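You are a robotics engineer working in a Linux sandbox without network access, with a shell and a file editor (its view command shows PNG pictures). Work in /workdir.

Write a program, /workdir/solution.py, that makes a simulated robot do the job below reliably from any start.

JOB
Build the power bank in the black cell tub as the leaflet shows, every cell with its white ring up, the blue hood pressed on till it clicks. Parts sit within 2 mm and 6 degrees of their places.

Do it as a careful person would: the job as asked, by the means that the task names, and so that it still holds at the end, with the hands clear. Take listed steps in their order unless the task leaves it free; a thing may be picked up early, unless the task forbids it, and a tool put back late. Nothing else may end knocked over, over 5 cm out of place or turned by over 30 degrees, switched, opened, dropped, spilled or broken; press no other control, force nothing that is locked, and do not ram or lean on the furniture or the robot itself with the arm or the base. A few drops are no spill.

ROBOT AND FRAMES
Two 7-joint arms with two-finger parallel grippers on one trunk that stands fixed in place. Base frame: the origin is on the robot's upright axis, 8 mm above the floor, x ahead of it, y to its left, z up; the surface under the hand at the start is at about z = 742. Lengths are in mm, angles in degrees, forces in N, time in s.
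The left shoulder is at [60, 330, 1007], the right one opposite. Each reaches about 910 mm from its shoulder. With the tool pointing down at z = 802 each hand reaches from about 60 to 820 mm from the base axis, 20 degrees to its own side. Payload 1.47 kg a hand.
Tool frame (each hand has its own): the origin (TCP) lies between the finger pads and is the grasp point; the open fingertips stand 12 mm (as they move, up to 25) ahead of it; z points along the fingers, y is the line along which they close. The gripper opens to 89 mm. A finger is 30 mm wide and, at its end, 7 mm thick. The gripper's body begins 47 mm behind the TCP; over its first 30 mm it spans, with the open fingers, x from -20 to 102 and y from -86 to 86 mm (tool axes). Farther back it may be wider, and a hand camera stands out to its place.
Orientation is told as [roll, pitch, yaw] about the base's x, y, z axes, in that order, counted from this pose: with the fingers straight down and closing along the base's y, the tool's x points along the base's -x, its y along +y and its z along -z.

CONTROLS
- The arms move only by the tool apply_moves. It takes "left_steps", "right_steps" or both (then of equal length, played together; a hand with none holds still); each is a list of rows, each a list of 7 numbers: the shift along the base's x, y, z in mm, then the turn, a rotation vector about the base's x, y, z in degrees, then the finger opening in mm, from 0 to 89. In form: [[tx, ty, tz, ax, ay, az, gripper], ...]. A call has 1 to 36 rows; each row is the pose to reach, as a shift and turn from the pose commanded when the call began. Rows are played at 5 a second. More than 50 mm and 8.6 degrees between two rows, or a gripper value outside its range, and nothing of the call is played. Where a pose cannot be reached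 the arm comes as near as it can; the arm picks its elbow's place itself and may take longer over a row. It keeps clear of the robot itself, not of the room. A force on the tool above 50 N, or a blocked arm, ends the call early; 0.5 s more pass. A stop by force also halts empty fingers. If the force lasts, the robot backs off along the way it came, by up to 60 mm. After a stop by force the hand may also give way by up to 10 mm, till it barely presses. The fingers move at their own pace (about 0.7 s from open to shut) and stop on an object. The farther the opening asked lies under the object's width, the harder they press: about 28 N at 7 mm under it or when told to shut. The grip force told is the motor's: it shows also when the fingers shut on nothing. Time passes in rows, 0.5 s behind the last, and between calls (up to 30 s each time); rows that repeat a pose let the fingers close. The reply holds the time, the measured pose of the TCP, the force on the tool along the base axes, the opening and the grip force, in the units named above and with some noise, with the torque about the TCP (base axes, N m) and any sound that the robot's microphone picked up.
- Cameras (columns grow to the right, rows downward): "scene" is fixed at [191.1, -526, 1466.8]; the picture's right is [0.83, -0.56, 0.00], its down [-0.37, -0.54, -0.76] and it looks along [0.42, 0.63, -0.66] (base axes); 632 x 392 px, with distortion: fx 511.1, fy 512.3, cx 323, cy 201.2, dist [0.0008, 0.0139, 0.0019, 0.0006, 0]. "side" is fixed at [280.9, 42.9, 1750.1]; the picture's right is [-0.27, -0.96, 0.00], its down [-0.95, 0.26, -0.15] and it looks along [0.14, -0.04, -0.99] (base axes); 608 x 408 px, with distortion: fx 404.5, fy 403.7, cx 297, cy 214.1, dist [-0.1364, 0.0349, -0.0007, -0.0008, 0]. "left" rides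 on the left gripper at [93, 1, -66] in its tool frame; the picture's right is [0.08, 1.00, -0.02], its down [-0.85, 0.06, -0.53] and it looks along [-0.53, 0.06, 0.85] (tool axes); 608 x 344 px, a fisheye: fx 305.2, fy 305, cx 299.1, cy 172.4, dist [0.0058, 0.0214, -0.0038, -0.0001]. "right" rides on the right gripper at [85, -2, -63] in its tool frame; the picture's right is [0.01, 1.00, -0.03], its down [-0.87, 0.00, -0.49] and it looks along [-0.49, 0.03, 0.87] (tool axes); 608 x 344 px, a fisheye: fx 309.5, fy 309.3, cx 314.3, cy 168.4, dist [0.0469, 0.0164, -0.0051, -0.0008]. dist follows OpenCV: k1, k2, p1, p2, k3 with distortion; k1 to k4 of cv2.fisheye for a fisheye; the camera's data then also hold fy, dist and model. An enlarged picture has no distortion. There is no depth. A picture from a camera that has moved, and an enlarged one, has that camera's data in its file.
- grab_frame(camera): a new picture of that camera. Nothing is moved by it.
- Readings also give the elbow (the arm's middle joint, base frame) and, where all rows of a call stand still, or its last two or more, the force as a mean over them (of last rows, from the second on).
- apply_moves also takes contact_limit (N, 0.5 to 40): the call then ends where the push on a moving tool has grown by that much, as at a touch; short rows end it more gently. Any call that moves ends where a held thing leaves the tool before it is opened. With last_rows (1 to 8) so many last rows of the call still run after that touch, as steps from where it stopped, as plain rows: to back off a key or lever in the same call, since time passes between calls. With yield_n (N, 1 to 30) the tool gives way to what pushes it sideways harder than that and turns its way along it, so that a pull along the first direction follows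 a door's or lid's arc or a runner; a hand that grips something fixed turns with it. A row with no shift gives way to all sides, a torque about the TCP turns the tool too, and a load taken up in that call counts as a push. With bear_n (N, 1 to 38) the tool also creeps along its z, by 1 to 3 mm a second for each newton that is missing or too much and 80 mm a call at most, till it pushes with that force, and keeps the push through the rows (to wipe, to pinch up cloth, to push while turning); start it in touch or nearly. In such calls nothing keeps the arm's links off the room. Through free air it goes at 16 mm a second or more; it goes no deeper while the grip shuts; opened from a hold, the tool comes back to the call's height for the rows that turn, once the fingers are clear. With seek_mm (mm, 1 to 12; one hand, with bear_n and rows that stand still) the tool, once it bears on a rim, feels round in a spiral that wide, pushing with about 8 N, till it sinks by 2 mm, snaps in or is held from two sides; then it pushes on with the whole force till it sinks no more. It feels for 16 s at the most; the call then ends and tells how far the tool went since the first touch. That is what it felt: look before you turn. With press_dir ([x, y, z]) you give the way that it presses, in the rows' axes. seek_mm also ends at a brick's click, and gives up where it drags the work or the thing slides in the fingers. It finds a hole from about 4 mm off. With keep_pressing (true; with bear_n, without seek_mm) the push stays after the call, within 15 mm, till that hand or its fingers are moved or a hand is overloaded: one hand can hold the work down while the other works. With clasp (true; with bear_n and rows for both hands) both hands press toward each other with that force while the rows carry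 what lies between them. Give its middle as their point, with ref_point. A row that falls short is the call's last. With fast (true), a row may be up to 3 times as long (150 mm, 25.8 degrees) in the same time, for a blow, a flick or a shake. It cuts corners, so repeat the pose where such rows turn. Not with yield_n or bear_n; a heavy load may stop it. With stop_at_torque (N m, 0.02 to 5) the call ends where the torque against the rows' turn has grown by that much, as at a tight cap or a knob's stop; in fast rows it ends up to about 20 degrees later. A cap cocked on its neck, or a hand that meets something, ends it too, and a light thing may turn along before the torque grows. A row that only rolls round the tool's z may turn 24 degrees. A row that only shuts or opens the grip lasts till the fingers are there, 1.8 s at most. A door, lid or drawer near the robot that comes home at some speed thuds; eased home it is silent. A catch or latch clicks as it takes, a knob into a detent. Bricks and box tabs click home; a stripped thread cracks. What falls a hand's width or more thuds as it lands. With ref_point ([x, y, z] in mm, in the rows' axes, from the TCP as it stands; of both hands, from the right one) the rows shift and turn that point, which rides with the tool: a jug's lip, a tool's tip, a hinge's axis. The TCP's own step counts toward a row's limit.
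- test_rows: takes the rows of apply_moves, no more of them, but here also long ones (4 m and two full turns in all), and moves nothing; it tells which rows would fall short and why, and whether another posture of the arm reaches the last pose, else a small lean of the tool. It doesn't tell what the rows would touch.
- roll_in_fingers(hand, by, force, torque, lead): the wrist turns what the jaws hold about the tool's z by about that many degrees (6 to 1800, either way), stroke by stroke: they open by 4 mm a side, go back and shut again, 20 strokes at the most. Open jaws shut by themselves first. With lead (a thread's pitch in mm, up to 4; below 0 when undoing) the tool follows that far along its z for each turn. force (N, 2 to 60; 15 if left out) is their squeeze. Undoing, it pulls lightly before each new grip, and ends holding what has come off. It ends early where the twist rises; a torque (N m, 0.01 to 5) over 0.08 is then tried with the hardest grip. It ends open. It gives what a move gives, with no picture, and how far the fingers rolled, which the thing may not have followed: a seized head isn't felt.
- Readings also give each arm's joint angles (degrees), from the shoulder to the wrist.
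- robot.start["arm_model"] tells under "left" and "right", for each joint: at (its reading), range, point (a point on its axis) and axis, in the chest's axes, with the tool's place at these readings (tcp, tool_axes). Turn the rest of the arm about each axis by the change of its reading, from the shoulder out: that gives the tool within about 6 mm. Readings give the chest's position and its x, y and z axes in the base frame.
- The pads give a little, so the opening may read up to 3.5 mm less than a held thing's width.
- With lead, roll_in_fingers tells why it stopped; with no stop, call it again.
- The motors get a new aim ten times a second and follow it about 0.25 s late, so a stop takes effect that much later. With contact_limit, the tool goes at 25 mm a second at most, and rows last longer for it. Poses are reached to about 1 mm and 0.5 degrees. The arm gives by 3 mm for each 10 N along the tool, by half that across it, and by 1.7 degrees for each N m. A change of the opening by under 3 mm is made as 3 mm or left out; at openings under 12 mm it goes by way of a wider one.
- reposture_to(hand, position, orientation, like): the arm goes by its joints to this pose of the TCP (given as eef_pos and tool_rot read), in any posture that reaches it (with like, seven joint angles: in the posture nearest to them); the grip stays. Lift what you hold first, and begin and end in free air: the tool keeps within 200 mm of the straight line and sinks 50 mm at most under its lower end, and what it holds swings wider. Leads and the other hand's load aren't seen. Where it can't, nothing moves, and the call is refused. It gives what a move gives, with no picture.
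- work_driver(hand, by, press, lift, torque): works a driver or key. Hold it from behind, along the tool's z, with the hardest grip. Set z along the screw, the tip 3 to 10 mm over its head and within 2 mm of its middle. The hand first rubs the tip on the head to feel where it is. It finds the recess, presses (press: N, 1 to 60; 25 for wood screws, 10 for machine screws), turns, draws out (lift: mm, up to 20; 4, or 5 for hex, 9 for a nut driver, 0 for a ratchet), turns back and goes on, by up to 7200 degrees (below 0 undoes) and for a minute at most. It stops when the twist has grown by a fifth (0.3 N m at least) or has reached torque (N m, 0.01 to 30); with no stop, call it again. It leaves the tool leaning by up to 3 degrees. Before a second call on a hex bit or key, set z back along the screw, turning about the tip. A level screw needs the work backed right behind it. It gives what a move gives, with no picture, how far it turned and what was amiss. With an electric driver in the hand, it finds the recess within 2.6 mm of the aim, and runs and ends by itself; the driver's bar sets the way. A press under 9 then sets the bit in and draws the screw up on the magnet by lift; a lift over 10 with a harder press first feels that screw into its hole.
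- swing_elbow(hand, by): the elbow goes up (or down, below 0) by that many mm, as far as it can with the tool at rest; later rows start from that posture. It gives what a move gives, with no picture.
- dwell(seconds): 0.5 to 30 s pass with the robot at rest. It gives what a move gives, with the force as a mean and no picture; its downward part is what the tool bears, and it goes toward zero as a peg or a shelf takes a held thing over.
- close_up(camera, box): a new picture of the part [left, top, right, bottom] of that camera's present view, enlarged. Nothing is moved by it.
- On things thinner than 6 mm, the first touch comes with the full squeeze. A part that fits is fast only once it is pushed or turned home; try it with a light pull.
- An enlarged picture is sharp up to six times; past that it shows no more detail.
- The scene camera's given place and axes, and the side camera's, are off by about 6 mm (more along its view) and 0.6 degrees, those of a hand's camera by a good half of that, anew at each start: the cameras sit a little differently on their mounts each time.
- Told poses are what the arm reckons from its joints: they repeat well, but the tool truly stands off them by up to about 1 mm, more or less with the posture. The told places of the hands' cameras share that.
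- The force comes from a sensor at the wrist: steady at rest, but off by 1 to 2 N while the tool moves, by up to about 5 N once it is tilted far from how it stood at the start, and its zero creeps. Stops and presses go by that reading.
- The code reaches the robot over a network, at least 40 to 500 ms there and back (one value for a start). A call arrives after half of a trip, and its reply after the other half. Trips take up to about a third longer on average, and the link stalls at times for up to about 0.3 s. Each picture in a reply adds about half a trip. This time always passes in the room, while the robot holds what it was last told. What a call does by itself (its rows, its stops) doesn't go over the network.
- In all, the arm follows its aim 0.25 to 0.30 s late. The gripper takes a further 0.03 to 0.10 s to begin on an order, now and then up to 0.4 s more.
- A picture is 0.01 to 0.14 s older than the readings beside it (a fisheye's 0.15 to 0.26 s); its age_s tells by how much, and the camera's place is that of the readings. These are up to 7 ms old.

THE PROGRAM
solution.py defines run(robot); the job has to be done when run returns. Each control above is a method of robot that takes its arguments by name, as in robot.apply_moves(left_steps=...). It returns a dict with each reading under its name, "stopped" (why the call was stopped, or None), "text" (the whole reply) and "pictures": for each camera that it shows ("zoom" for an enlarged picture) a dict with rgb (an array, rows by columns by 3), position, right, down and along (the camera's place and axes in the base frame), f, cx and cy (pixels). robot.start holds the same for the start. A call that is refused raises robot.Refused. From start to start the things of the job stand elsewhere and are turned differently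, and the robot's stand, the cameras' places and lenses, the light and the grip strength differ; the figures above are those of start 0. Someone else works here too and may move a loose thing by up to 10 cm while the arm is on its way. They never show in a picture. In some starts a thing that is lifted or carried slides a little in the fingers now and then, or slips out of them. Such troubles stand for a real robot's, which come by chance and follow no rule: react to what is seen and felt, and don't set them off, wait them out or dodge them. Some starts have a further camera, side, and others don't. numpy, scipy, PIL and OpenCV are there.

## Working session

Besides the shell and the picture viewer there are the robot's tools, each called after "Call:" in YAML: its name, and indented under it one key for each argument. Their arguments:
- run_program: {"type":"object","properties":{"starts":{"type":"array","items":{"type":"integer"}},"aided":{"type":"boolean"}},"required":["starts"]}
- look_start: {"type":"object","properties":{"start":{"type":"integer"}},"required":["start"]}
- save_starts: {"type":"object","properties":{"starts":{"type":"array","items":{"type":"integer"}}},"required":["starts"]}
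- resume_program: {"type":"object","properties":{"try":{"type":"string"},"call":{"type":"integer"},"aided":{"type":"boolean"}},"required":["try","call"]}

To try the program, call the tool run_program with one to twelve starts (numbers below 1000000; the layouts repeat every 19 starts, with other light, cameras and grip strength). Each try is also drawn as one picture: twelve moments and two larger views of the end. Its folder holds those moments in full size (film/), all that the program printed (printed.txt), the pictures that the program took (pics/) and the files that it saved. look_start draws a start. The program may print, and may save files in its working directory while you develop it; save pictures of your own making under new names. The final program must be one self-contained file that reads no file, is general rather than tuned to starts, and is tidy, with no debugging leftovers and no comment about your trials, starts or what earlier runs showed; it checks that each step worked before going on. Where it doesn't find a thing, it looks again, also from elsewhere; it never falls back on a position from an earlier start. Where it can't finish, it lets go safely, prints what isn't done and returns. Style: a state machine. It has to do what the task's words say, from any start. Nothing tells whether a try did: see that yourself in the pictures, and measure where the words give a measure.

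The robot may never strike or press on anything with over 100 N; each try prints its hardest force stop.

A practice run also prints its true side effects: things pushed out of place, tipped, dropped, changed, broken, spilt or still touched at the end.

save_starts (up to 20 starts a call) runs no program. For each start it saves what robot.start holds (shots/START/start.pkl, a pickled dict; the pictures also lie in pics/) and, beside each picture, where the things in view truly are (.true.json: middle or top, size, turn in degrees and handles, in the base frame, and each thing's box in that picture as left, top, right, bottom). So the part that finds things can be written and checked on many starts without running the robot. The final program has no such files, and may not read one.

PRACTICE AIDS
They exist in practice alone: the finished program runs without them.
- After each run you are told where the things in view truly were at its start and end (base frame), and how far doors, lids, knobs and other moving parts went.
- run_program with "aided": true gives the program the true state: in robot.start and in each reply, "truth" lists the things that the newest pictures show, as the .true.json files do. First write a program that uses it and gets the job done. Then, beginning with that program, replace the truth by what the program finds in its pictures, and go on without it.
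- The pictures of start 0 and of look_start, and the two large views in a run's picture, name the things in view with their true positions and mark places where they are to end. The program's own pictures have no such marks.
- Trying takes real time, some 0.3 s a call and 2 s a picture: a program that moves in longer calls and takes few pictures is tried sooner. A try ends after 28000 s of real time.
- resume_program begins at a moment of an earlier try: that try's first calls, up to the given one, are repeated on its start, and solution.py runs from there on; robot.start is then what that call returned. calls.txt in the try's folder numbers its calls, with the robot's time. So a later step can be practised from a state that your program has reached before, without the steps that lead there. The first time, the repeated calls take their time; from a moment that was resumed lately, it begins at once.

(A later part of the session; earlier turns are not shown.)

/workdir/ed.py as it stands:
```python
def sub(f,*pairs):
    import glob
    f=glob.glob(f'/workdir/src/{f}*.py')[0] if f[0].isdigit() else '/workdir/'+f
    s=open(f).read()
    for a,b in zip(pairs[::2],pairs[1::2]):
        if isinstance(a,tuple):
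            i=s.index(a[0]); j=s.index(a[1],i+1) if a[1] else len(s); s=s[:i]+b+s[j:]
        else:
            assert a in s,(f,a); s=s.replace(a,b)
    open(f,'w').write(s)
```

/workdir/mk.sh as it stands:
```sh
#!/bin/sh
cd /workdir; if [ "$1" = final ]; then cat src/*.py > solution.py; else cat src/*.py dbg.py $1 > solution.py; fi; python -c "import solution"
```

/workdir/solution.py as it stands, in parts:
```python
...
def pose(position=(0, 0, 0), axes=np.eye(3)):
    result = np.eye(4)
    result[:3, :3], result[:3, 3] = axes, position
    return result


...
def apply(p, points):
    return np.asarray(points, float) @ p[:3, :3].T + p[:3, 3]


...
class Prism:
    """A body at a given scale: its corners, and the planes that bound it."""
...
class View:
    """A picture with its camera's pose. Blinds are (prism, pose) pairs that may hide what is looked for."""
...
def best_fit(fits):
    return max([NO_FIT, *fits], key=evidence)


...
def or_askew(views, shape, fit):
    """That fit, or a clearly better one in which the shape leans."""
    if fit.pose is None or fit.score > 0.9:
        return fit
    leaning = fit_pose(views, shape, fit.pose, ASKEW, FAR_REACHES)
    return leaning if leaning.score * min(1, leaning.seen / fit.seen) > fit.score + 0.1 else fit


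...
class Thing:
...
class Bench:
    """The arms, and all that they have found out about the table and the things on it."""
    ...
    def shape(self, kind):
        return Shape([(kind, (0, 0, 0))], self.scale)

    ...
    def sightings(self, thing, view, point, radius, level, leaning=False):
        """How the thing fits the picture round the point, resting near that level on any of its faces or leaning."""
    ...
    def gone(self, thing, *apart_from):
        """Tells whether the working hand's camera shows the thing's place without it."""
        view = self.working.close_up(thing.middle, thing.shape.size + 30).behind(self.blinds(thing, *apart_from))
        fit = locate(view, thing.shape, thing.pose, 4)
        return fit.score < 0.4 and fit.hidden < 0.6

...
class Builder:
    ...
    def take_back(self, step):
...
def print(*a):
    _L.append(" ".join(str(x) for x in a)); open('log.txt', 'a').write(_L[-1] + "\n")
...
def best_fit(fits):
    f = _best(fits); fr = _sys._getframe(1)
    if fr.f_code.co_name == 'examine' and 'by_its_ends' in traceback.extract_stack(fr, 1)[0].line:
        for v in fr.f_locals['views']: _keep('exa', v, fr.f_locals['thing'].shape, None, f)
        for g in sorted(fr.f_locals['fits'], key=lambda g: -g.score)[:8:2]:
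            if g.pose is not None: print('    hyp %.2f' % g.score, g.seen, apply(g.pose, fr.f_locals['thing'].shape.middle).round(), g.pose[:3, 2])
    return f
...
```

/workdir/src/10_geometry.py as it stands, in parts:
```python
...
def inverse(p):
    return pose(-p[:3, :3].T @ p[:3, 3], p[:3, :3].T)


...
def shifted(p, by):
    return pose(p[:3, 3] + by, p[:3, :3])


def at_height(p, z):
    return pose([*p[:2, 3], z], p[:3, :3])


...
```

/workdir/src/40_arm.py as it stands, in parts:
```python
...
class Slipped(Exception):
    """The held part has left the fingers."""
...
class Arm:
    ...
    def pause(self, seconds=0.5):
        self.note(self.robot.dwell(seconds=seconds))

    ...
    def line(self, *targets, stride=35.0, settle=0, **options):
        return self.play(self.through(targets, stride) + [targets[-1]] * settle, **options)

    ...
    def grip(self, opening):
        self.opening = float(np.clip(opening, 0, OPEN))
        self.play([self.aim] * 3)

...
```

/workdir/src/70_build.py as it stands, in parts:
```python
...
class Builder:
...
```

View /workdir/m.png

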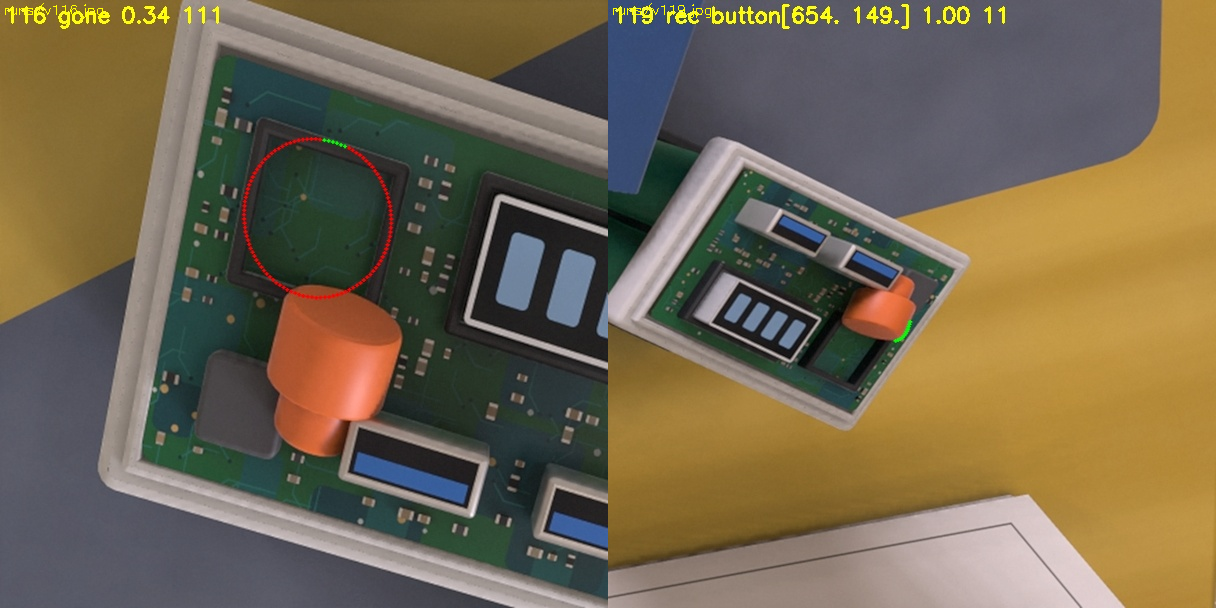

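```bash
cd /workdir && cat xlib.py | head -40; grep "scale" runs/049_start152/log.txt | head -2 | cut -c1-100
```

```text
import numpy as np, cv2, pickle
from scipy.spatial.transform import Rotation as Ro
R0=np.diag([-1.,1,-1])
def rpy(a): return Ro.from_euler('xyz',a,degrees=True).as_matrix()@R0
def Rz(a): return Ro.from_euler('z',a,degrees=True).as_matrix()
class X:
    def __init__(s,robot):
        s.r=robot; s.last=robot.start; s.g={'left':89,'right':89}
        s.cmd={h:(np.array(s.last[h+'_eef_pos'],float),rpy(s.last[h+'_tool_rot'])) for h in('left','right')}
        s.cam={}
        for h in('left','right'):
            c=robot.start['pictures'].get(h) or robot.grab_frame(camera=h)['pictures'][h]
            p,R=s.cmd[h]
            s.cam[h]=(R.T@(c['position']-p),R.T@np.array([c['right'],c['down'],c['along']]).T,c)
        s.T=robot.start.get('truth'); s.shots={}
    def t(s,n): return [t for t in s.T if n in t['name']]
    def pose(s,h): return np.array(s.last[h+'_eef_pos'],float),rpy(s.last[h+'_tool_rot'])
    def move(s,h,p=None,R=None,g=None,v=45,w=8,hold=0,**kw):
        p0,Ra=s.cmd[h]
        p=p0 if p is None else np.array(p,float); R=Ra if R is None else R
        if g is not None: s.g[h]=g
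        rv=Ro.from_matrix(R@Ra.T).as_rotvec(degrees=True)
        n=int(max(1,np.ceil(np.linalg.norm(p-p0)/v),np.ceil(np.linalg.norm(rv)/w)))
        n=min(n,36-hold)
        rows=[[*map(float,(p-p0)*(i+1)/n),*map(float,rv*(i+1)/n),float(s.g[h])] for i in range(n)]
        rows+=[rows[-1]]*hold
        s.last=s.r.apply_moves(**{h+'_steps':rows},**kw)
        s.cmd[h]=(p,R)
        if s.last['stopped']:
            print('stopped',s.last['stopped']); s.cmd[h]=s.pose(h)
        e=s.pose(h)[0]-p
        if np.linalg.norm(e)>3: print('off',e.round(1)); s.cmd[h]=s.pose(h)
        return s.last
    def aim(s,h,P,R,d,side=0):
        t,C,c=s.cam[h]
        a=np.radians(side)
        ray=R@C@np.array([0,-np.sin(a),np.cos(a)])
        return np.array(P)-ray*d-R@t
    def zoom(s,h,P,size,name=None):
        t,C,c=s.cam[h]; p,R=s.pose(h)
  scale 1.0163 table 742.8 [('left', array([ 3.33,  1.32, -2.33])), ('right', array([0.63, 1.2 , 1.5
```

```bash
cd /workdir && ./mk.sh final && cat > t_top.py <<'EOF'
import pickle, cv2, numpy as np, time
import solution as S
np.set_printoptions(suppress=True, precision=2)
def load(f):
    tag, pic, cam, tool, blinds, sh, guess, p = pickle.load(open(f, 'rb'))
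    pic['rgb'] = cv2.imdecode(pic['rgb'], 1)
    bl = []
    for d, w in blinds:
        q = S.Prism.__new__(S.Prism); q.__dict__ = d; bl.append((q, w))
    return S.View(pic, cam, bl)
b = S.Bench.__new__(S.Bench); b.scale, b.table, b.things = 1.0163, 742.8, []
th = S.Thing('button', b.shape('button'))
for n, pt in ((119, (654, 149)), (123, (648, 154)), (127, (652, 94)), (131, (693, 120)), (143, (678, 165))):
    v = load('runs/049_start152/v%03d.pkl' % n); point = np.array([*pt, b.table + 14.4])
    for level, lean in ((74, False), (74, True), (65, True)):
        t = time.time()
        f = S.best_fit(b.sightings(th, v, point, 9 + th.shape.size / 4, b.table + level * b.scale, lean))
        f = S.or_askew([v], th.shape, f) if f.score > .3 else f
        print(n, level, lean, '%.2f' % f.score, f.seen, '%.2f' % f.hidden, *(() if f.pose is None else (S.apply(f.pose, th.shape.middle), f.pose[:3, 2])), '%.1fs' % (time.time() - t))
EOF
python t_top.py
```

```text
119 74 False 1.00 72 0.22 [613.08 100.83 824.5 ] [-0.88  0.47  0.  ] 0.3s
119 74 True 0.99 72 0.22 [612.37 100.2  825.6 ] [-0.9   0.43  0.09] 0.8s
119 65 True 0.93 40 0.55 [616.59 105.45 818.11] [-0.67  0.67 -0.31] 0.6s
123 74 False 0.99 71 0.23 [613.08 100.93 824.49] [-0.88  0.47  0.  ] 0.3s
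123 74 True 0.99 70 0.23 [612.96 100.98 824.55] [-0.9   0.42  0.09] 0.8s
123 65 True 0.95 22 0.75 [617.48 106.31 817.13] [-0.91  0.4   0.09] 0.7s
127 74 False 0.98 94 0.22 [612.89 100.7  824.93] [-0.58  0.68 -0.44] 0.3s
127 74 True 0.96 84 0.29 [613.93 100.65 822.88] [-0.65  0.69 -0.32] 0.6s
127 65 True 0.98 87 0.27 [615.31 100.45 820.38] [-0.65  0.69 -0.33] 0.6s
131 74 False 0.00 0 1.00 0.2s
131 74 True 0.00 0 1.00 0.4s
131 65 True 0.00 0 1.00 0.4s
143 74 False 0.94 50 0.26 [614.64 102.19 823.23] [-0.89  0.45 -0.  ] 0.3s
143 74 True 1.00 54 0.23 [613.51 100.98 824.49] [-0.88  0.47 -0.04] 0.8s
143 65 True 1.00 17 0.75 [621.42 109.18 815.67] [-0.94  0.34  0.03] 0.7s
```

```bash
cd /workdir && python - <<'EOF'
from ed import sub
sub('50', '[(30, False), (65, False)] * thorough', '[(30, False), (65, False), (74, False)] * thorough',
 'self.sightings(thing, view, point, radius, self.table + level, leaning)', 'self.sightings(thing, view, point, radius, self.table + level * self.scale, leaning)')
EOF
cat > t_small.py <<'EOF'

TEST = {}
def setup(b, rng):
    TEST.update(kinds=[str(rng.choice(['gauge', 'button', 'button'])), 'hood'], rng=rng)
_ins = Builder.insert
def _ins2(self):
    if self.step.kind not in TEST['kinds']: return _ins(self)
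    TEST['kinds'].remove(self.step.kind); rng, a = TEST['rng'], self.arm
    seated = self.goal @ inverse(self.hold)
    a.line(at_height(seated, a.aim[2, 3]), stride=5)
    h = [*rng.normal(0, 3, 2), self.step.entry + rng.uniform(14, 24)]; a.line(shifted(seated, h), stride=4, settle=2)
    a.holding, a.load = False, []; a.grip(a.width + 14); a.pause(1.5); print('Setback: TEST drop', np.round(h)); raise Slipped()
Builder.insert = _ins2
EOF
./mk.sh t_small.py; grep -h SLIPAT runs/0[234]*/log.txt | awk '{print $NF}' | sort -n | tr '\n' ' '
```

```text
26 26 27 27 28 30 31 31 32 39 47 47 48 48 48 48 50 54 66 88 92 95 96 
```

Call:
run_program:
  starts: [152,130,131,132,133,134]
  aided: true

```text
start 152: the program ran to its end; ended at 960 s after 672 calls; force stops 0; side effects: none; picture: runs/050_start152/film.png
truly, at the start (base frame, mm): black cell tub middle [608.0, 87.0, 757.0], turned 49.0 degrees; green round cell middle [342.0, 144.0, 781.0], turned -13.0 degrees; green round cell middle [341.0, 95.0, 781.0], turned -177.0 degrees; green round cell middle [391.0, 143.0, 781.0], turned 111.0 degrees; green round cell middle [390.0, 94.0, 781.0], turned 145.0 degrees; green round cell middle [439.0, 142.0, 781.0], turned -88.0 degrees; green round cell middle [439.0, 93.0, 781.0], turned 118.0 degrees; white contact frame middle [344.0, -8.0, 753.0], turned 93.0 degrees; power board middle [416.0, -35.0, 761.0], turned -97.0 degrees; charge gauge middle [471.0, -18.0, 759.0], turned -97.0 degrees; orange push button middle [465.0, -67.0, 762.0], turned 152.0 degrees; blue hood middle [572.0, -183.0, 767.0], turned 43.0 degrees; grey board rest middle [410.0, -34.0, 749.0], turned -97.0 degrees; grey cell rack middle [390.0, 119.0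, 752.0], turned -91.0 degrees; leaflet middle [800.0, -49.0, 885.0], turned -97.0 degrees
truly, at the end (base frame, mm): black cell tub middle [611.0, 86.0, 757.0], turned 48.0 degrees; green round cell middle [633.0, 95.0, 778.0], turned -33.0 degrees; green round cell middle [619.0, 79.0, 778.0], turned -123.0 degrees; green round cell middle [605.0, 63.0, 778.0], turned 68.0 degrees; green round cell middle [618.0, 108.0, 778.0], turned 104.0 degrees; green round cell middle [604.0, 93.0, 778.0], turned -127.0 degrees; green round cell middle [590.0, 77.0, 778.0], turned 83.0 degrees; white contact frame middle [611.0, 86.0, 811.0], turned 48.0 degrees; power board middle [612.0, 86.0, 820.0], turned 48.0 degrees; charge gauge middle [612.0, 72.0, 819.0], turned -132.0 degrees; orange push button middle [628.0, 93.0, 822.0], turned 32.0 degrees; blue hood middle [611.0, 86.0, 788.0], turned 48.0 degrees
Setback: TEST drop [ 0. -0. 18.]
Setback: the button slipped out of the fingers
Setback: TEST drop [ 0.  2. 77.]
Setback: the hood slipped out of the fingers
The power bank is built.

start 130: the program ran to its end; ended at 1513 s after 876 calls; force stops 0; side effects: none; picture: runs/050_start130/film.png
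truly, at the start (base frame, mm): black cell tub middle [546.0, -180.0, 772.0], turned 66.0 degrees; green round cell middle [352.0, 1.0, 794.0], turned 82.0 degrees; green round cell middle [367.0, -43.0, 794.0], turned -144.0 degrees; green round cell middle [396.0, 15.0, 794.0], turned 157.0 degrees; green round cell middle [411.0, -29.0, 794.0], turned -66.0 degrees; green round cell middle [416.0, 39.0, 794.0], turned 116.0 degrees; green round cell middle [455.0, -14.0, 794.0], turned 61.0 degrees; white contact frame middle [326.0, -285.0, 768.0], turned 86.0 degrees; power board middle [385.0, -289.0, 777.0], turned -94.0 degrees; charge gauge middle [439.0, -268.0, 775.0], turned -94.0 degrees; orange push button middle [435.0, -320.0, 777.0], turned -120.0 degrees; blue hood middle [570.0, -67.0, 781.0], turned -118.0 degrees; grey cell rack middle [404.0, -7.0, 767.0], turned -71.0 degrees; grey board rest middle [380.0, -289.0, 764.0], turned -94.0 degrees; leaflet middle [753.0, -201.0, 886.0], turned -98.0 degrees
truly, at the end (base frame, mm): black cell tub middle [543.0, -178.0, 771.0], turned 65.0 degrees; green round cell middle [560.0, -164.0, 791.0], turned -4.0 degrees; green round cell middle [542.0, -156.0, 791.0], turned 99.0 degrees; green round cell middle [544.0, -200.0, 791.0], turned 77.0 degrees; green round cell middle [534.0, -173.0, 791.0], turned -148.0 degrees; green round cell middle [552.0, -182.0, 791.0], turned 55.0 degrees; green round cell middle [526.0, -192.0, 791.0], turned 9.0 degrees; white contact frame middle [543.0, -178.0, 822.0], turned 65.0 degrees; power board middle [544.0, -178.0, 831.0], turned 65.0 degrees; charge gauge middle [547.0, -190.0, 830.0], turned 65.0 degrees; orange push button middle [556.0,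 -167.0, 833.0], turned 32.0 degrees; blue hood middle [543.0, -178.0, 801.0], turned 65.0 degrees; grey board rest middle [380.0, -289.0, 764.0], turned -94.0 degrees
Setback: TEST drop [ 0. -4. 17.]
Setback: the gauge slipped out of the fingers
Setback: TEST drop [ 7. -2. 85.]
Setback: the hood slipped out of the fingers
Setback: the hood isn't where it was
Setback: the hood isn't where it was
The power bank is built.

start 131: the program ran to its end; ended at 1731 s after 1120 calls; force stops 0; side effects: none; picture: runs/050_start131/film.png
truly, at the start (base frame, mm): black cell tub middle [577.0, -113.0, 765.0], turned 23.0 degrees; green round cell middle [489.0, 100.0, 787.0], turned -52.0 degrees; green round cell middle [487.0, 54.0, 787.0], turned 102.0 degrees; green round cell middle [536.0, 98.0, 787.0], turned -140.0 degrees; green round cell middle [534.0, 52.0, 787.0], turned -180.0 degrees; green round cell middle [582.0, 96.0, 787.0], turned -146.0 degrees; green round cell middle [580.0, 50.0, 787.0], turned 68.0 degrees; white contact frame middle [365.0, -149.0, 761.0], turned -79.0 degrees; power board middle [432.0, -137.0, 769.0], turned -80.0 degrees; charge gauge middle [479.0, -103.0, 767.0], turned -80.0 degrees; orange push button middle [488.0, -156.0, 770.0], turned 68.0 degrees; blue hood middle [659.0, 10.0, 774.0], turned -24.0 degrees; grey board rest middle [427.0, -138.0, 757.0], turned -80.0 degrees; grey cell rack middle [535.0, 75.0, 760.0], turned -92.0 degrees
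truly, at the end (base frame, mm): black cell tub middle [580.0, -116.0, 765.0], turned 24.0 degrees; green round cell middle [602.0, -118.0, 784.0], turned -143.0 degrees; green round cell middle [594.0, -99.0, 784.0], turned -55.0 degrees; green round cell middle [584.0, -125.0, 784.0], turned 147.0 degrees; green round cell middle [576.0, -107.0, 784.0], turned 114.0 degrees; green round cell middle [566.0, -133.0, 784.0], turned 147.0 degrees; green round cell middle [558.0, -115.0, 784.0], turned 5.0 degrees; white contact frame middle [580.0, -117.0, 815.0], turned -156.0 degrees; power board middle [580.0, -117.0, 824.0], turned 23.0 degrees; charge gauge middle [575.0, -128.0, 823.0], turned -157.0 degrees; orange push button middle [597.0, -117.0, 826.0], turned 122.0 degrees; blue hood middle [580.0, -116.0, 794.0], turned 24.0 degrees
Setback: the button slipped out of the fingers
Setback: the button isn't where it was
Setback: the button isn't where it was
Setback: the button wasn't found
Setback: TEST drop [-1.  7. 79.]
Setback: the hood slipped out of the fingers
Setback: the hood isn't where it was
Setback: the hood isn't where it was
The power bank is built.

start 132: the program ran to its end; ended at 803 s after 600 calls; force stops 0; side effects: pb button on the floor; picture: runs/050_start132/film.png
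truly, at the start (base frame, mm): black cell tub middle [651.0, 132.0, 756.0], turned -61.0 degrees; green round cell middle [375.0, 93.0, 778.0], turned -105.0 degrees; green round cell middle [406.0, 60.0, 778.0], turned -55.0 degrees; green round cell middle [408.0, 123.0, 778.0], turned -106.0 degrees; green round cell middle [438.0, 91.0, 778.0], turned -62.0 degrees; green round cell middle [436.0, 130.0, 778.0], turned -134.0 degrees; green round cell middle [470.0, 121.0, 778.0], turned 179.0 degrees; white contact frame middle [401.0, -197.0, 753.0], turned -99.0 degrees; power board middle [455.0, -183.0, 761.0], turned 80.0 degrees; charge gauge middle [511.0, -140.0, 759.0], turned -81.0 degrees; orange push button middle [518.0, -187.0, 762.0], turned -105.0 degrees; blue hood middle [666.0, 13.0, 765.0], turned -115.0 degrees; grey board rest middle [455.0, -172.0, 749.0], turned -81.0 degrees; grey cell rack middle [423.0, 107.0, 751.0], turned -47.0 degrees; leaflet middle [835.0, -11.0, 870.0], turned -86.0 degrees
truly, at the end (base frame, mm): black cell tub middle [652.0, 132.0, 756.0], turned -62.0 degrees; green round cell middle [652.0, 153.0, 775.0], turned -53.0 degrees; green round cell middle [661.0, 136.0, 775.0], turned 44.0 degrees; green round cell middle [669.0, 119.0, 775.0], turned -109.0 degrees; green round cell middle [635.0, 144.0, 775.0], turned -7.0 degrees; green round cell middle [644.0, 127.0, 775.0], turned -102.0 degrees; green round cell middle [652.0, 110.0, 775.0], turned -155.0 degrees; white contact frame middle [653.0, 131.0, 805.0], turned -62.0 degrees; power board middle [653.0, 131.0, 813.0], turned 118.0 degrees; charge gauge middle [664.0, 127.0, 812.0], turned -63.0 degrees; blue hood middle [666.0, 13.0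, 765.0], turned -115.0 degrees
Setback: TEST drop [ 3.  0. 25.]
Setback: the button slipped out of the fingers
Setback: the button wasn't found
Setback: the button wasn't found
Not done: button, hood - the button wasn't found

start 133: the program ran to its end; ended at 1039 s after 637 calls; force stops 0; side effects: none; picture: runs/050_start133/film.png
truly, at the start (base frame, mm): black cell tub middle [608.0, 87.0, 757.0], turned 49.0 degrees; green round cell middle [342.0, 144.0, 781.0], turned -13.0 degrees; green round cell middle [341.0, 95.0, 781.0], turned -177.0 degrees; green round cell middle [391.0, 143.0, 781.0], turned 111.0 degrees; green round cell middle [390.0, 94.0, 781.0], turned 145.0 degrees; green round cell middle [439.0, 142.0, 781.0], turned -88.0 degrees; green round cell middle [439.0, 93.0, 781.0], turned 118.0 degrees; white contact frame middle [344.0, -8.0, 753.0], turned 93.0 degrees; power board middle [416.0, -35.0, 761.0], turned -97.0 degrees; charge gauge middle [471.0, -18.0, 759.0], turned -97.0 degrees; orange push button middle [465.0, -67.0, 762.0], turned 152.0 degrees; blue hood middle [572.0, -183.0, 767.0], turned 43.0 degrees; grey board rest middle [410.0, -34.0, 749.0], turned -97.0 degrees; grey cell rack middle [390.0, 119.0, 752.0], turned -91.0 degrees; leaflet middle [800.0, -49.0, 885.0], turned -97.0 degrees
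truly, at the end (base frame, mm): black cell tub middle [608.0, 86.0, 757.0], turned 49.0 degrees; green round cell middle [630.0, 96.0, 778.0], turned -31.0 degrees; green round cell middle [616.0, 79.0, 778.0], turned -121.0 degrees; green round cell middle [603.0, 64.0, 778.0], turned 68.0 degrees; green round cell middle [614.0, 109.0, 778.0], turned 107.0 degrees; green round cell middle [600.0, 93.0, 778.0], turned -127.0 degrees; green round cell middle [587.0, 77.0, 778.0], turned 83.0 degrees; white contact frame middle [608.0, 86.0, 811.0], turned 49.0 degrees; power board middle [608.0, 86.0, 820.0], turned 49.0 degrees; charge gauge middle [608.0, 73.0, 819.0], turned -131.0 degrees; orange push button middle [624.0, 94.0, 822.0], turned 150.0 degrees; blue hood middle [608.0, 86.0, 788.0], turned 49.0 degrees
Setback: TEST drop [-1. -2. 26.]
Setback: the gauge slipped out of the fingers
Setback: TEST drop [ 0.  4. 83.]
Setback: the hood slipped out of the fingers
The power bank is built.

start 134: the program ran to its end; ended at 1865 s after 1106 calls; force stops 1, the hardest at 50 N; side effects: none; picture: runs/050_start134/film.png
truly, at the start (base frame, mm): black cell tub middle [416.0, -33.0, 758.0], turned 63.0 degrees; green round cell middle [380.0, 147.0, 781.0], turned 29.0 degrees; green round cell middle [383.0, 99.0, 781.0], turned 118.0 degrees; green round cell middle [427.0, 150.0, 781.0], turned -97.0 degrees; green round cell middle [430.0, 103.0, 781.0], turned 174.0 degrees; green round cell middle [474.0, 153.0, 781.0], turned 91.0 degrees; green round cell middle [477.0, 106.0, 781.0], turned -61.0 degrees; white contact frame middle [462.0, -110.0, 753.0], turned 70.0 degrees; power board middle [510.0, -149.0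, 762.0], turned -115.0 degrees; charge gauge middle [565.0, -147.0, 760.0], turned -115.0 degrees; orange push button middle [542.0, -195.0, 762.0], turned -115.0 degrees; blue hood middle [662.0, 3.0, 767.0], turned -149.0 degrees; grey board rest middle [505.0, -147.0, 749.0], turned -115.0 degrees; grey cell rack middle [428.0, 126.0, 753.0], turned -86.0 degrees
truly, at the end (base frame, mm): black cell tub middle [416.0, -33.0, 758.0], turned 62.0 degrees; green round cell middle [425.0, -38.0, 778.0], turned 30.0 degrees; green round cell middle [407.0, -29.0, 778.0], turned -171.0 degrees; green round cell middle [416.0, -56.0, 778.0], turned -133.0 degrees; green round cell middle [397.0, -47.0, 778.0], turned 141.0 degrees; green round cell middle [435.0, -20.0, 778.0], turned 96.0 degrees; green round cell middle [417.0, -11.0, 778.0], turned 6.0 degrees; white contact frame middle [416.0, -34.0, 810.0], turned 62.0 degrees; power board middle [612.0, 74.0, 749.0], turned 64.0 degrees; charge gauge middle [616.0, 61.0, 748.0], turned -117.0 degrees; orange push button middle [532.0, 22.0, 748.0], turned -80.0 degrees; blue hood middle [630.0, -45.0, 780.0], turned 0.0 degrees
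Setback: the fingers met something on their way to the board
Setback: stopped in row 1 (left hand): the force on the tool passed its limit at 50 N (the readings are from after the stop); the commanded pose is now the measured one
Setback: the arm fell short
Setback: the board isn't where it was
Setback: the board slipped out of the fingers
Setback: the fingers met something on their way to the board
Setback: the fingers met something on their way to the board
Setback: the fingers met something on their way to the board
Not done: board, gauge, button, hood - the fingers met something on their way to the board
```

```bash
cd /workdir && awk '/TEST drop/{p=1} p' runs/050_start134/log.txt | grep -E "Setback|EXAMINED|final|done \[|UNCOVER|RESULT|SLID|SLIPAT|limit at" | sed 's/  */ /g; s/\[ /[/g' | cut -c1-175 | head -90
```

```text
Setback: TEST drop [-2. -3. 19.]
Setback: the button slipped out of the fingers
 done [0, 1, 2, 3, 4, 5, 6, 7, 8] lost ['button']
 done [0, 1, 2, 3, 4, 5, 6, 7, 8] lost []
 EXAMINED [525.31 152.34 748.79] axis [-0.8 -0.6 -0. ] true-est [0.7 -1.3 -0.8] tilt 90
 left w11 final False [536. 161. 770.] lean [0. -0.] yaw -143 strain 0.2 [533. -27. 769.] lean [-0. -0.] yaw 60 strain 0.0
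 EXAMINED [538. -14.64 748.41] axis [0.51 0.86 0. ] true-est [0. -0.4 -0.4] tilt 90
 right w11 final False [543. -7. 769.] lean [0. -0.] yaw -120 strain 0.0 [675. -134. 769.] lean [62. -0.] yaw -90 strain 0.1
 EXAMINED [674.78 -125.75 748.72] axis [0. 0. 1.] true-est [0.2 -0.2 0.3] tilt 0
 right w11 final True [666. -125. 770.] lean [-0. 0.] yaw 178 strain 0.0 [437. -28. 842.] lean [0. -0.] yaw -28 strain 0.0
RESULT button [1.14 0.2 -1.56] [0. -0. -0.]
 EXAMINED [661.2 2.56 765.99] axis [-0.52 0.86 0. ] true-est [0.8 0.4 1. ] tilt 90
 left w68 final False [645. 29. 774.] lean [-51. -31.] yaw 121 strain 0.4 [596. 53. 810.] lean [26. -15.] yaw 60 strain 0.0
 EXAMINED [599.59 59.61 780.05] axis [0. 0. 1.] true-est [0.4 -0.6 -0.1] tilt 0
 left w48 final True [600. 60. 819.] lean [-0. 0.] yaw 150 strain 0.0 [416. -34. 828.] lean [0. -0.] yaw 62 strain 0.0
Setback: TEST drop [-1. 3. 77.]
Setback: the hood slipped out of the fingers
 done [0, 1, 2, 3, 4, 5, 6, 7, 8, 9] lost ['hood']
UNCOVER hood left t=871 cpu=80 [62. 10. -18.]
 right w48 final True [393. -11. 868.] lean [-19. -19.] yaw -116 strain 0.0 [416. -33. 828.] lean [0. 0.] yaw -119 strain 0.0
Setback: the fingers met something on their way to the hood
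 EXAMINED [406.13 -24.21 831.66] axis [-0.31 0.29 0.91] true-est [0.9 0.2 0.3] tilt 25
 right w68 final True [396. -15. 861.] lean [-17. -18.] yaw -27 strain 0.0 [416. -33. 821.] lean [0. 0.] yaw -29 strain 0.1
 done [0, 1, 2, 3, 4, 5, 9] lost ['gauge', 'board', 'frame']
 done [0, 1, 2, 3, 4, 5, 9] lost []
 right w68 final False [397. -15. 861.] lean [-17. -18.] yaw -27 strain 0.0 [630. -45. 812.] lean [0. -0.] yaw -90 strain 0.0
 EXAMINED [418.06 -34.48 771.97] axis [0. -0. -1.] true-est [107.9 97.5 -25. ] tilt 0
 right w64 rough final False [411. -31. 795.] lean [-10. -17.] yaw 150 strain 0.2 [623. 64. 770.] lean [-10. -17.] yaw 150 strain 0.1
Setback: the frame isn't where it was
 done [0, 1, 2, 3, 4, 5, 9] lost ['frame']
 done [0, 1, 2, 3, 4, 5, 9] lost []
 EXAMINED [525.39 62.75 746.52] axis [-0. 0. 1.] true-est [0.6 0.2 0.5] tilt 0
 right w44 final True [547. 64. 768.] lean [-0. -0.] yaw -178 strain 0.0 [426. -14. 831.] lean [-0. 0.] yaw -118 strain 0.0
RESULT frame [-0.25 -0.93 -0.32] [-0. -0. -0.4]
Setback: the board isn't where it was
 done [0, 1, 2, 3, 4, 5, 6] lost ['board', 'button']
 done [0, 1, 2, 3, 4, 5, 6] lost []
 EXAMINED [415.77 -33.41 816.81] axis [-0. -0. 1.] true-est [0.2 -0.6 1.2] tilt 0
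 right w6 final True [404. -35. 841.] lean [0. -0.] yaw -118 strain 0.0 [404. -35. 842.] lean [0. -0.] yaw -118 strain 0.0
Setback: the fingers met something on their way to the board
 EXAMINED [415.65 -33.31 817.03] axis [0. -0. 1.] true-est [0.4 -0.7 1. ] tilt 0
 left w6 final True [404. -35. 841.] lean [0. 0.] yaw -118 strain 0.0 [404. -35. 842.] lean [0. -0.] yaw -118 strain 0.0
Setback: the fingers met something on their way to the board
 EXAMINED [416.35 -32.77 818.48] axis [0. -0. 1.] true-est [-0.4 -1.2 -0.5] tilt 0
 left w56 rough final False [416. -33. 836.] lean [0. 0.] yaw 150 strain 0.0 [615. 75. 766.] lean [0. 0.] yaw 150 strain 0.0
 SLID [1.6 -0.6 2.1] [-0.4 -1. 0.7] tilt 1 true-est [-1.4 -0.8 -0.8] tilt 2
 EXAMINED [613.29 75.47 747.19] axis [0. -0. 1.] true-est [0.7 -1.5 1.8] tilt 0
 left w6 final True [601. 74. 772.] lean [0. 0.] yaw 62 strain 0.0 [404. -35. 842.] lean [0. -0.] yaw 62 strain 0.0
Setback: the fingers met something on their way to the board
 EXAMINED [613.14 74.75 748.78] axis [0. -0. 1.] true-est [0.9 -0.8 0.2] tilt 0
 left w6 final True [601. 73. 773.] lean [0. 0.] yaw -118 strain 0.0 [404. -35. 842.] lean [0. -0.] yaw -118 strain 0.0
Setback: the fingers met something on their way to the board
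 EXAMINED [613.9 75.67 749.55] axis [-0. -0. 1.] true-est [0.1 -1.7 -0.5] tilt 0
 left w65 rough final False [614. 76. 765.] lean [-0. 0.] yaw 180 strain 0.0 [615. 75. 764.] lean [-0. 0.] yaw 180 strain 0.0
 SLID [1.7 -0.4 1.2] [0.1 0.3 -1. ] tilt 0 true-est [-2.5 -1.2 -1.8] tilt 0
 EXAMINED [612.18 74.19 748.01] axis [0. -0. 1.] true-est [0.8 -1.2 1. ] tilt 0
 right w6 final True [600. 72. 772.] lean [0. 0.] yaw -118 strain 0.3 [404. -35. 842.] lean [0. -0.] yaw -118 strain 0.0
Setback: the fingers met something on their way to the board
 EXAMINED [611.77 73.42 746.96] axis [0. -0. 1.] true-est [0.2 -0.4 2. ] tilt 0
 right w6 final True [600. 72. 771.] lean [0. 0.] yaw -118 strain 0.3 [404. -35. 842.] lean [0. -0.] yaw -118 strain 0.0
Setback: the fingers met something on their way to the board
 EXAMINED [611.63 73.4 747.14] axis [-0. -0. 1.] true-est [0.4 -0.4 1.9] tilt 0
 left w56 rough final False [612. 73. 765.] lean [-0. -0.] yaw 150 strain 0.0 [615. 75. 766.] lean [-0. -0.] yaw 150 strain 0.0
 mv [0.67 -0.88 3.44] [-0.05 -0.13 -0.1 ] F [1. -0.2 2.6] w 45.5 stops so far: 1, the hardest at 50 N stopped in row 1 (left hand): the force on the tool passed its limit at 5
Setback: stopped in row 1 (left hand): the force on the tool passed its limit at 50 N (the readings are from after the stop); the commanded pose is now the measured one
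 right w65 rough final False [617. 65. 764.] lean [-0. -0.] yaw -60 strain 0.5 [606. 70. 764.] lean [-0. 0.] yaw -150 strain 0.4
Setback: the arm fell short
 left w35 rough final False [613. 73. 768.] lean [-0. -0.] yaw -120 strain 1.0 [615. 75. 769.] lean [-0. -0.] yaw -120 strain 1.0
Setback: the board isn't where it was
 done [0, 1, 2, 3, 4, 5, 6] lost ['board']
 done [0, 1, 2, 3, 4, 5, 6] lost []
 EXAMINED [627.85 84.79 747.93] axis [0. -0. 1.] true-est [0.1 -0.8 1.1] tilt 0
 left w65 rough final False [628. 85. 763.] lean [-0. 0.] yaw -60 strain 1.2 [540. -45. 764.] lean [-0. -0.] yaw 30 strain 0.0
 SLIPAT [628. 84. 765.] foot 16
Setback: the board slipped out of the fingers
 done [0, 1, 2, 3, 4, 5, 6] lost ['board']
 done [0, 1, 2, 3, 4, 5, 6] lost []
 EXAMINED [636.3 88.95 747.82] axis [0. -0. 1.] true-est [0.7 -1. 1.2] tilt 0
 left w6 final True [624. 87. 772.] lean [0. 0.] yaw -117 strain 1.0 [404. -35. 842.] lean [0. -0.] yaw -118 strain 0.0
Setback: the fingers met something on their way to the board
 EXAMINED [637.17 88.81 748.73] axis [-0. -0. 1.] true-est [-0.2 -0.8 0.3] tilt 0
 left w6 final True [625. 87. 773.] lean [0. -0.] yaw -116 strain 1.0 [404. -35. 842.] lean [0. -0.] yaw -118 strain 0.0
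Setback: the fingers met something on their way to the board
 EXAMINED [637.48 88.35 748.79] axis [-0. 0. 1.] true-est [0.5 -1.3 0.2] tilt 0
 left w65 rough final False [637. 88. 764.] lean [-0. -0.] yaw -180 strain 1.0 [615. 75. 764.] lean [-0. -0.] yaw -180 strain 1.0
 SLID [2. -0.3 1.4] [-0. 0.3 -0.2] tilt 0 true-est [-2.8 -1.6 -1.2] tilt 1
 EXAMINED [612.07 74.94 748.91] axis [-0. 0. 1.] true-est [-0.1 -0.9 0.1] tilt 0
 left w6 final True [600. 73. 773.] lean [-0. -0.] yaw -116 strain 1.0 [404. -35. 842.] lean [0. -0.] yaw -118 strain 0.0
Setback: the fingers met something on their way to the board
```

```bash
cd /workdir && python - <<'EOF'
from ed import sub
sub('70', '''            if bench.gone(self.seated(step), bank):
                self.take_back(step)
''', '''            if bench.gone(self.seated(step), bank):
                for undone in self.done[self.done.index(step):] if step.kind == "board" else [step]:
                    self.take_back(undone)
''')
EOF
./mk.sh final; awk 'length>120{print FILENAME": "FNR}' solution.py; python -m pyflakes solution.py 2>&1 | head; grep -n "open(\|truth\|pickle\|imwrite" solution.py; grep -n "print(" solution.py; cp -r src old/src_051; md5sum solution.py; head -30 solution.py
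```

```text
python3.13: No module named pyflakes
1536:        print("Setback:", reason)
1928:        print("The power bank is built.")
1939:        print("Not done:", ", ".join(step.kind for step in self.remaining), "-", self.reason)
8ba53ff67c081ac5a03f42ccdffbf60f  solution.py
"""Builds the power bank: six cells, contact frame, board, gauge, button and hood go onto the cell tub.

Lengths are in mm and angles in degrees. A pose is a 4 x 4 matrix in the base frame. Each part's own
frame has its origin in the middle of its foot and z up, as the part stands in the finished bank.
"""
import contextlib
import copy
import enum
import functools
import itertools
from collections import namedtuple

import cv2
import numpy as np
from scipy import ndimage
from scipy.optimize import least_squares
from scipy.spatial.transform import Rotation

X, Y, Z = np.eye(3)
HANDS = ("left", "right")
DOWN = np.diag([-1.0, 1.0, -1.0])


# ---------------------------------------------------------------- geometry

def turn(vector):
    return Rotation.from_rotvec(np.asarray(vector, float), degrees=True).as_matrix()


def turn_vector(matrix):
```

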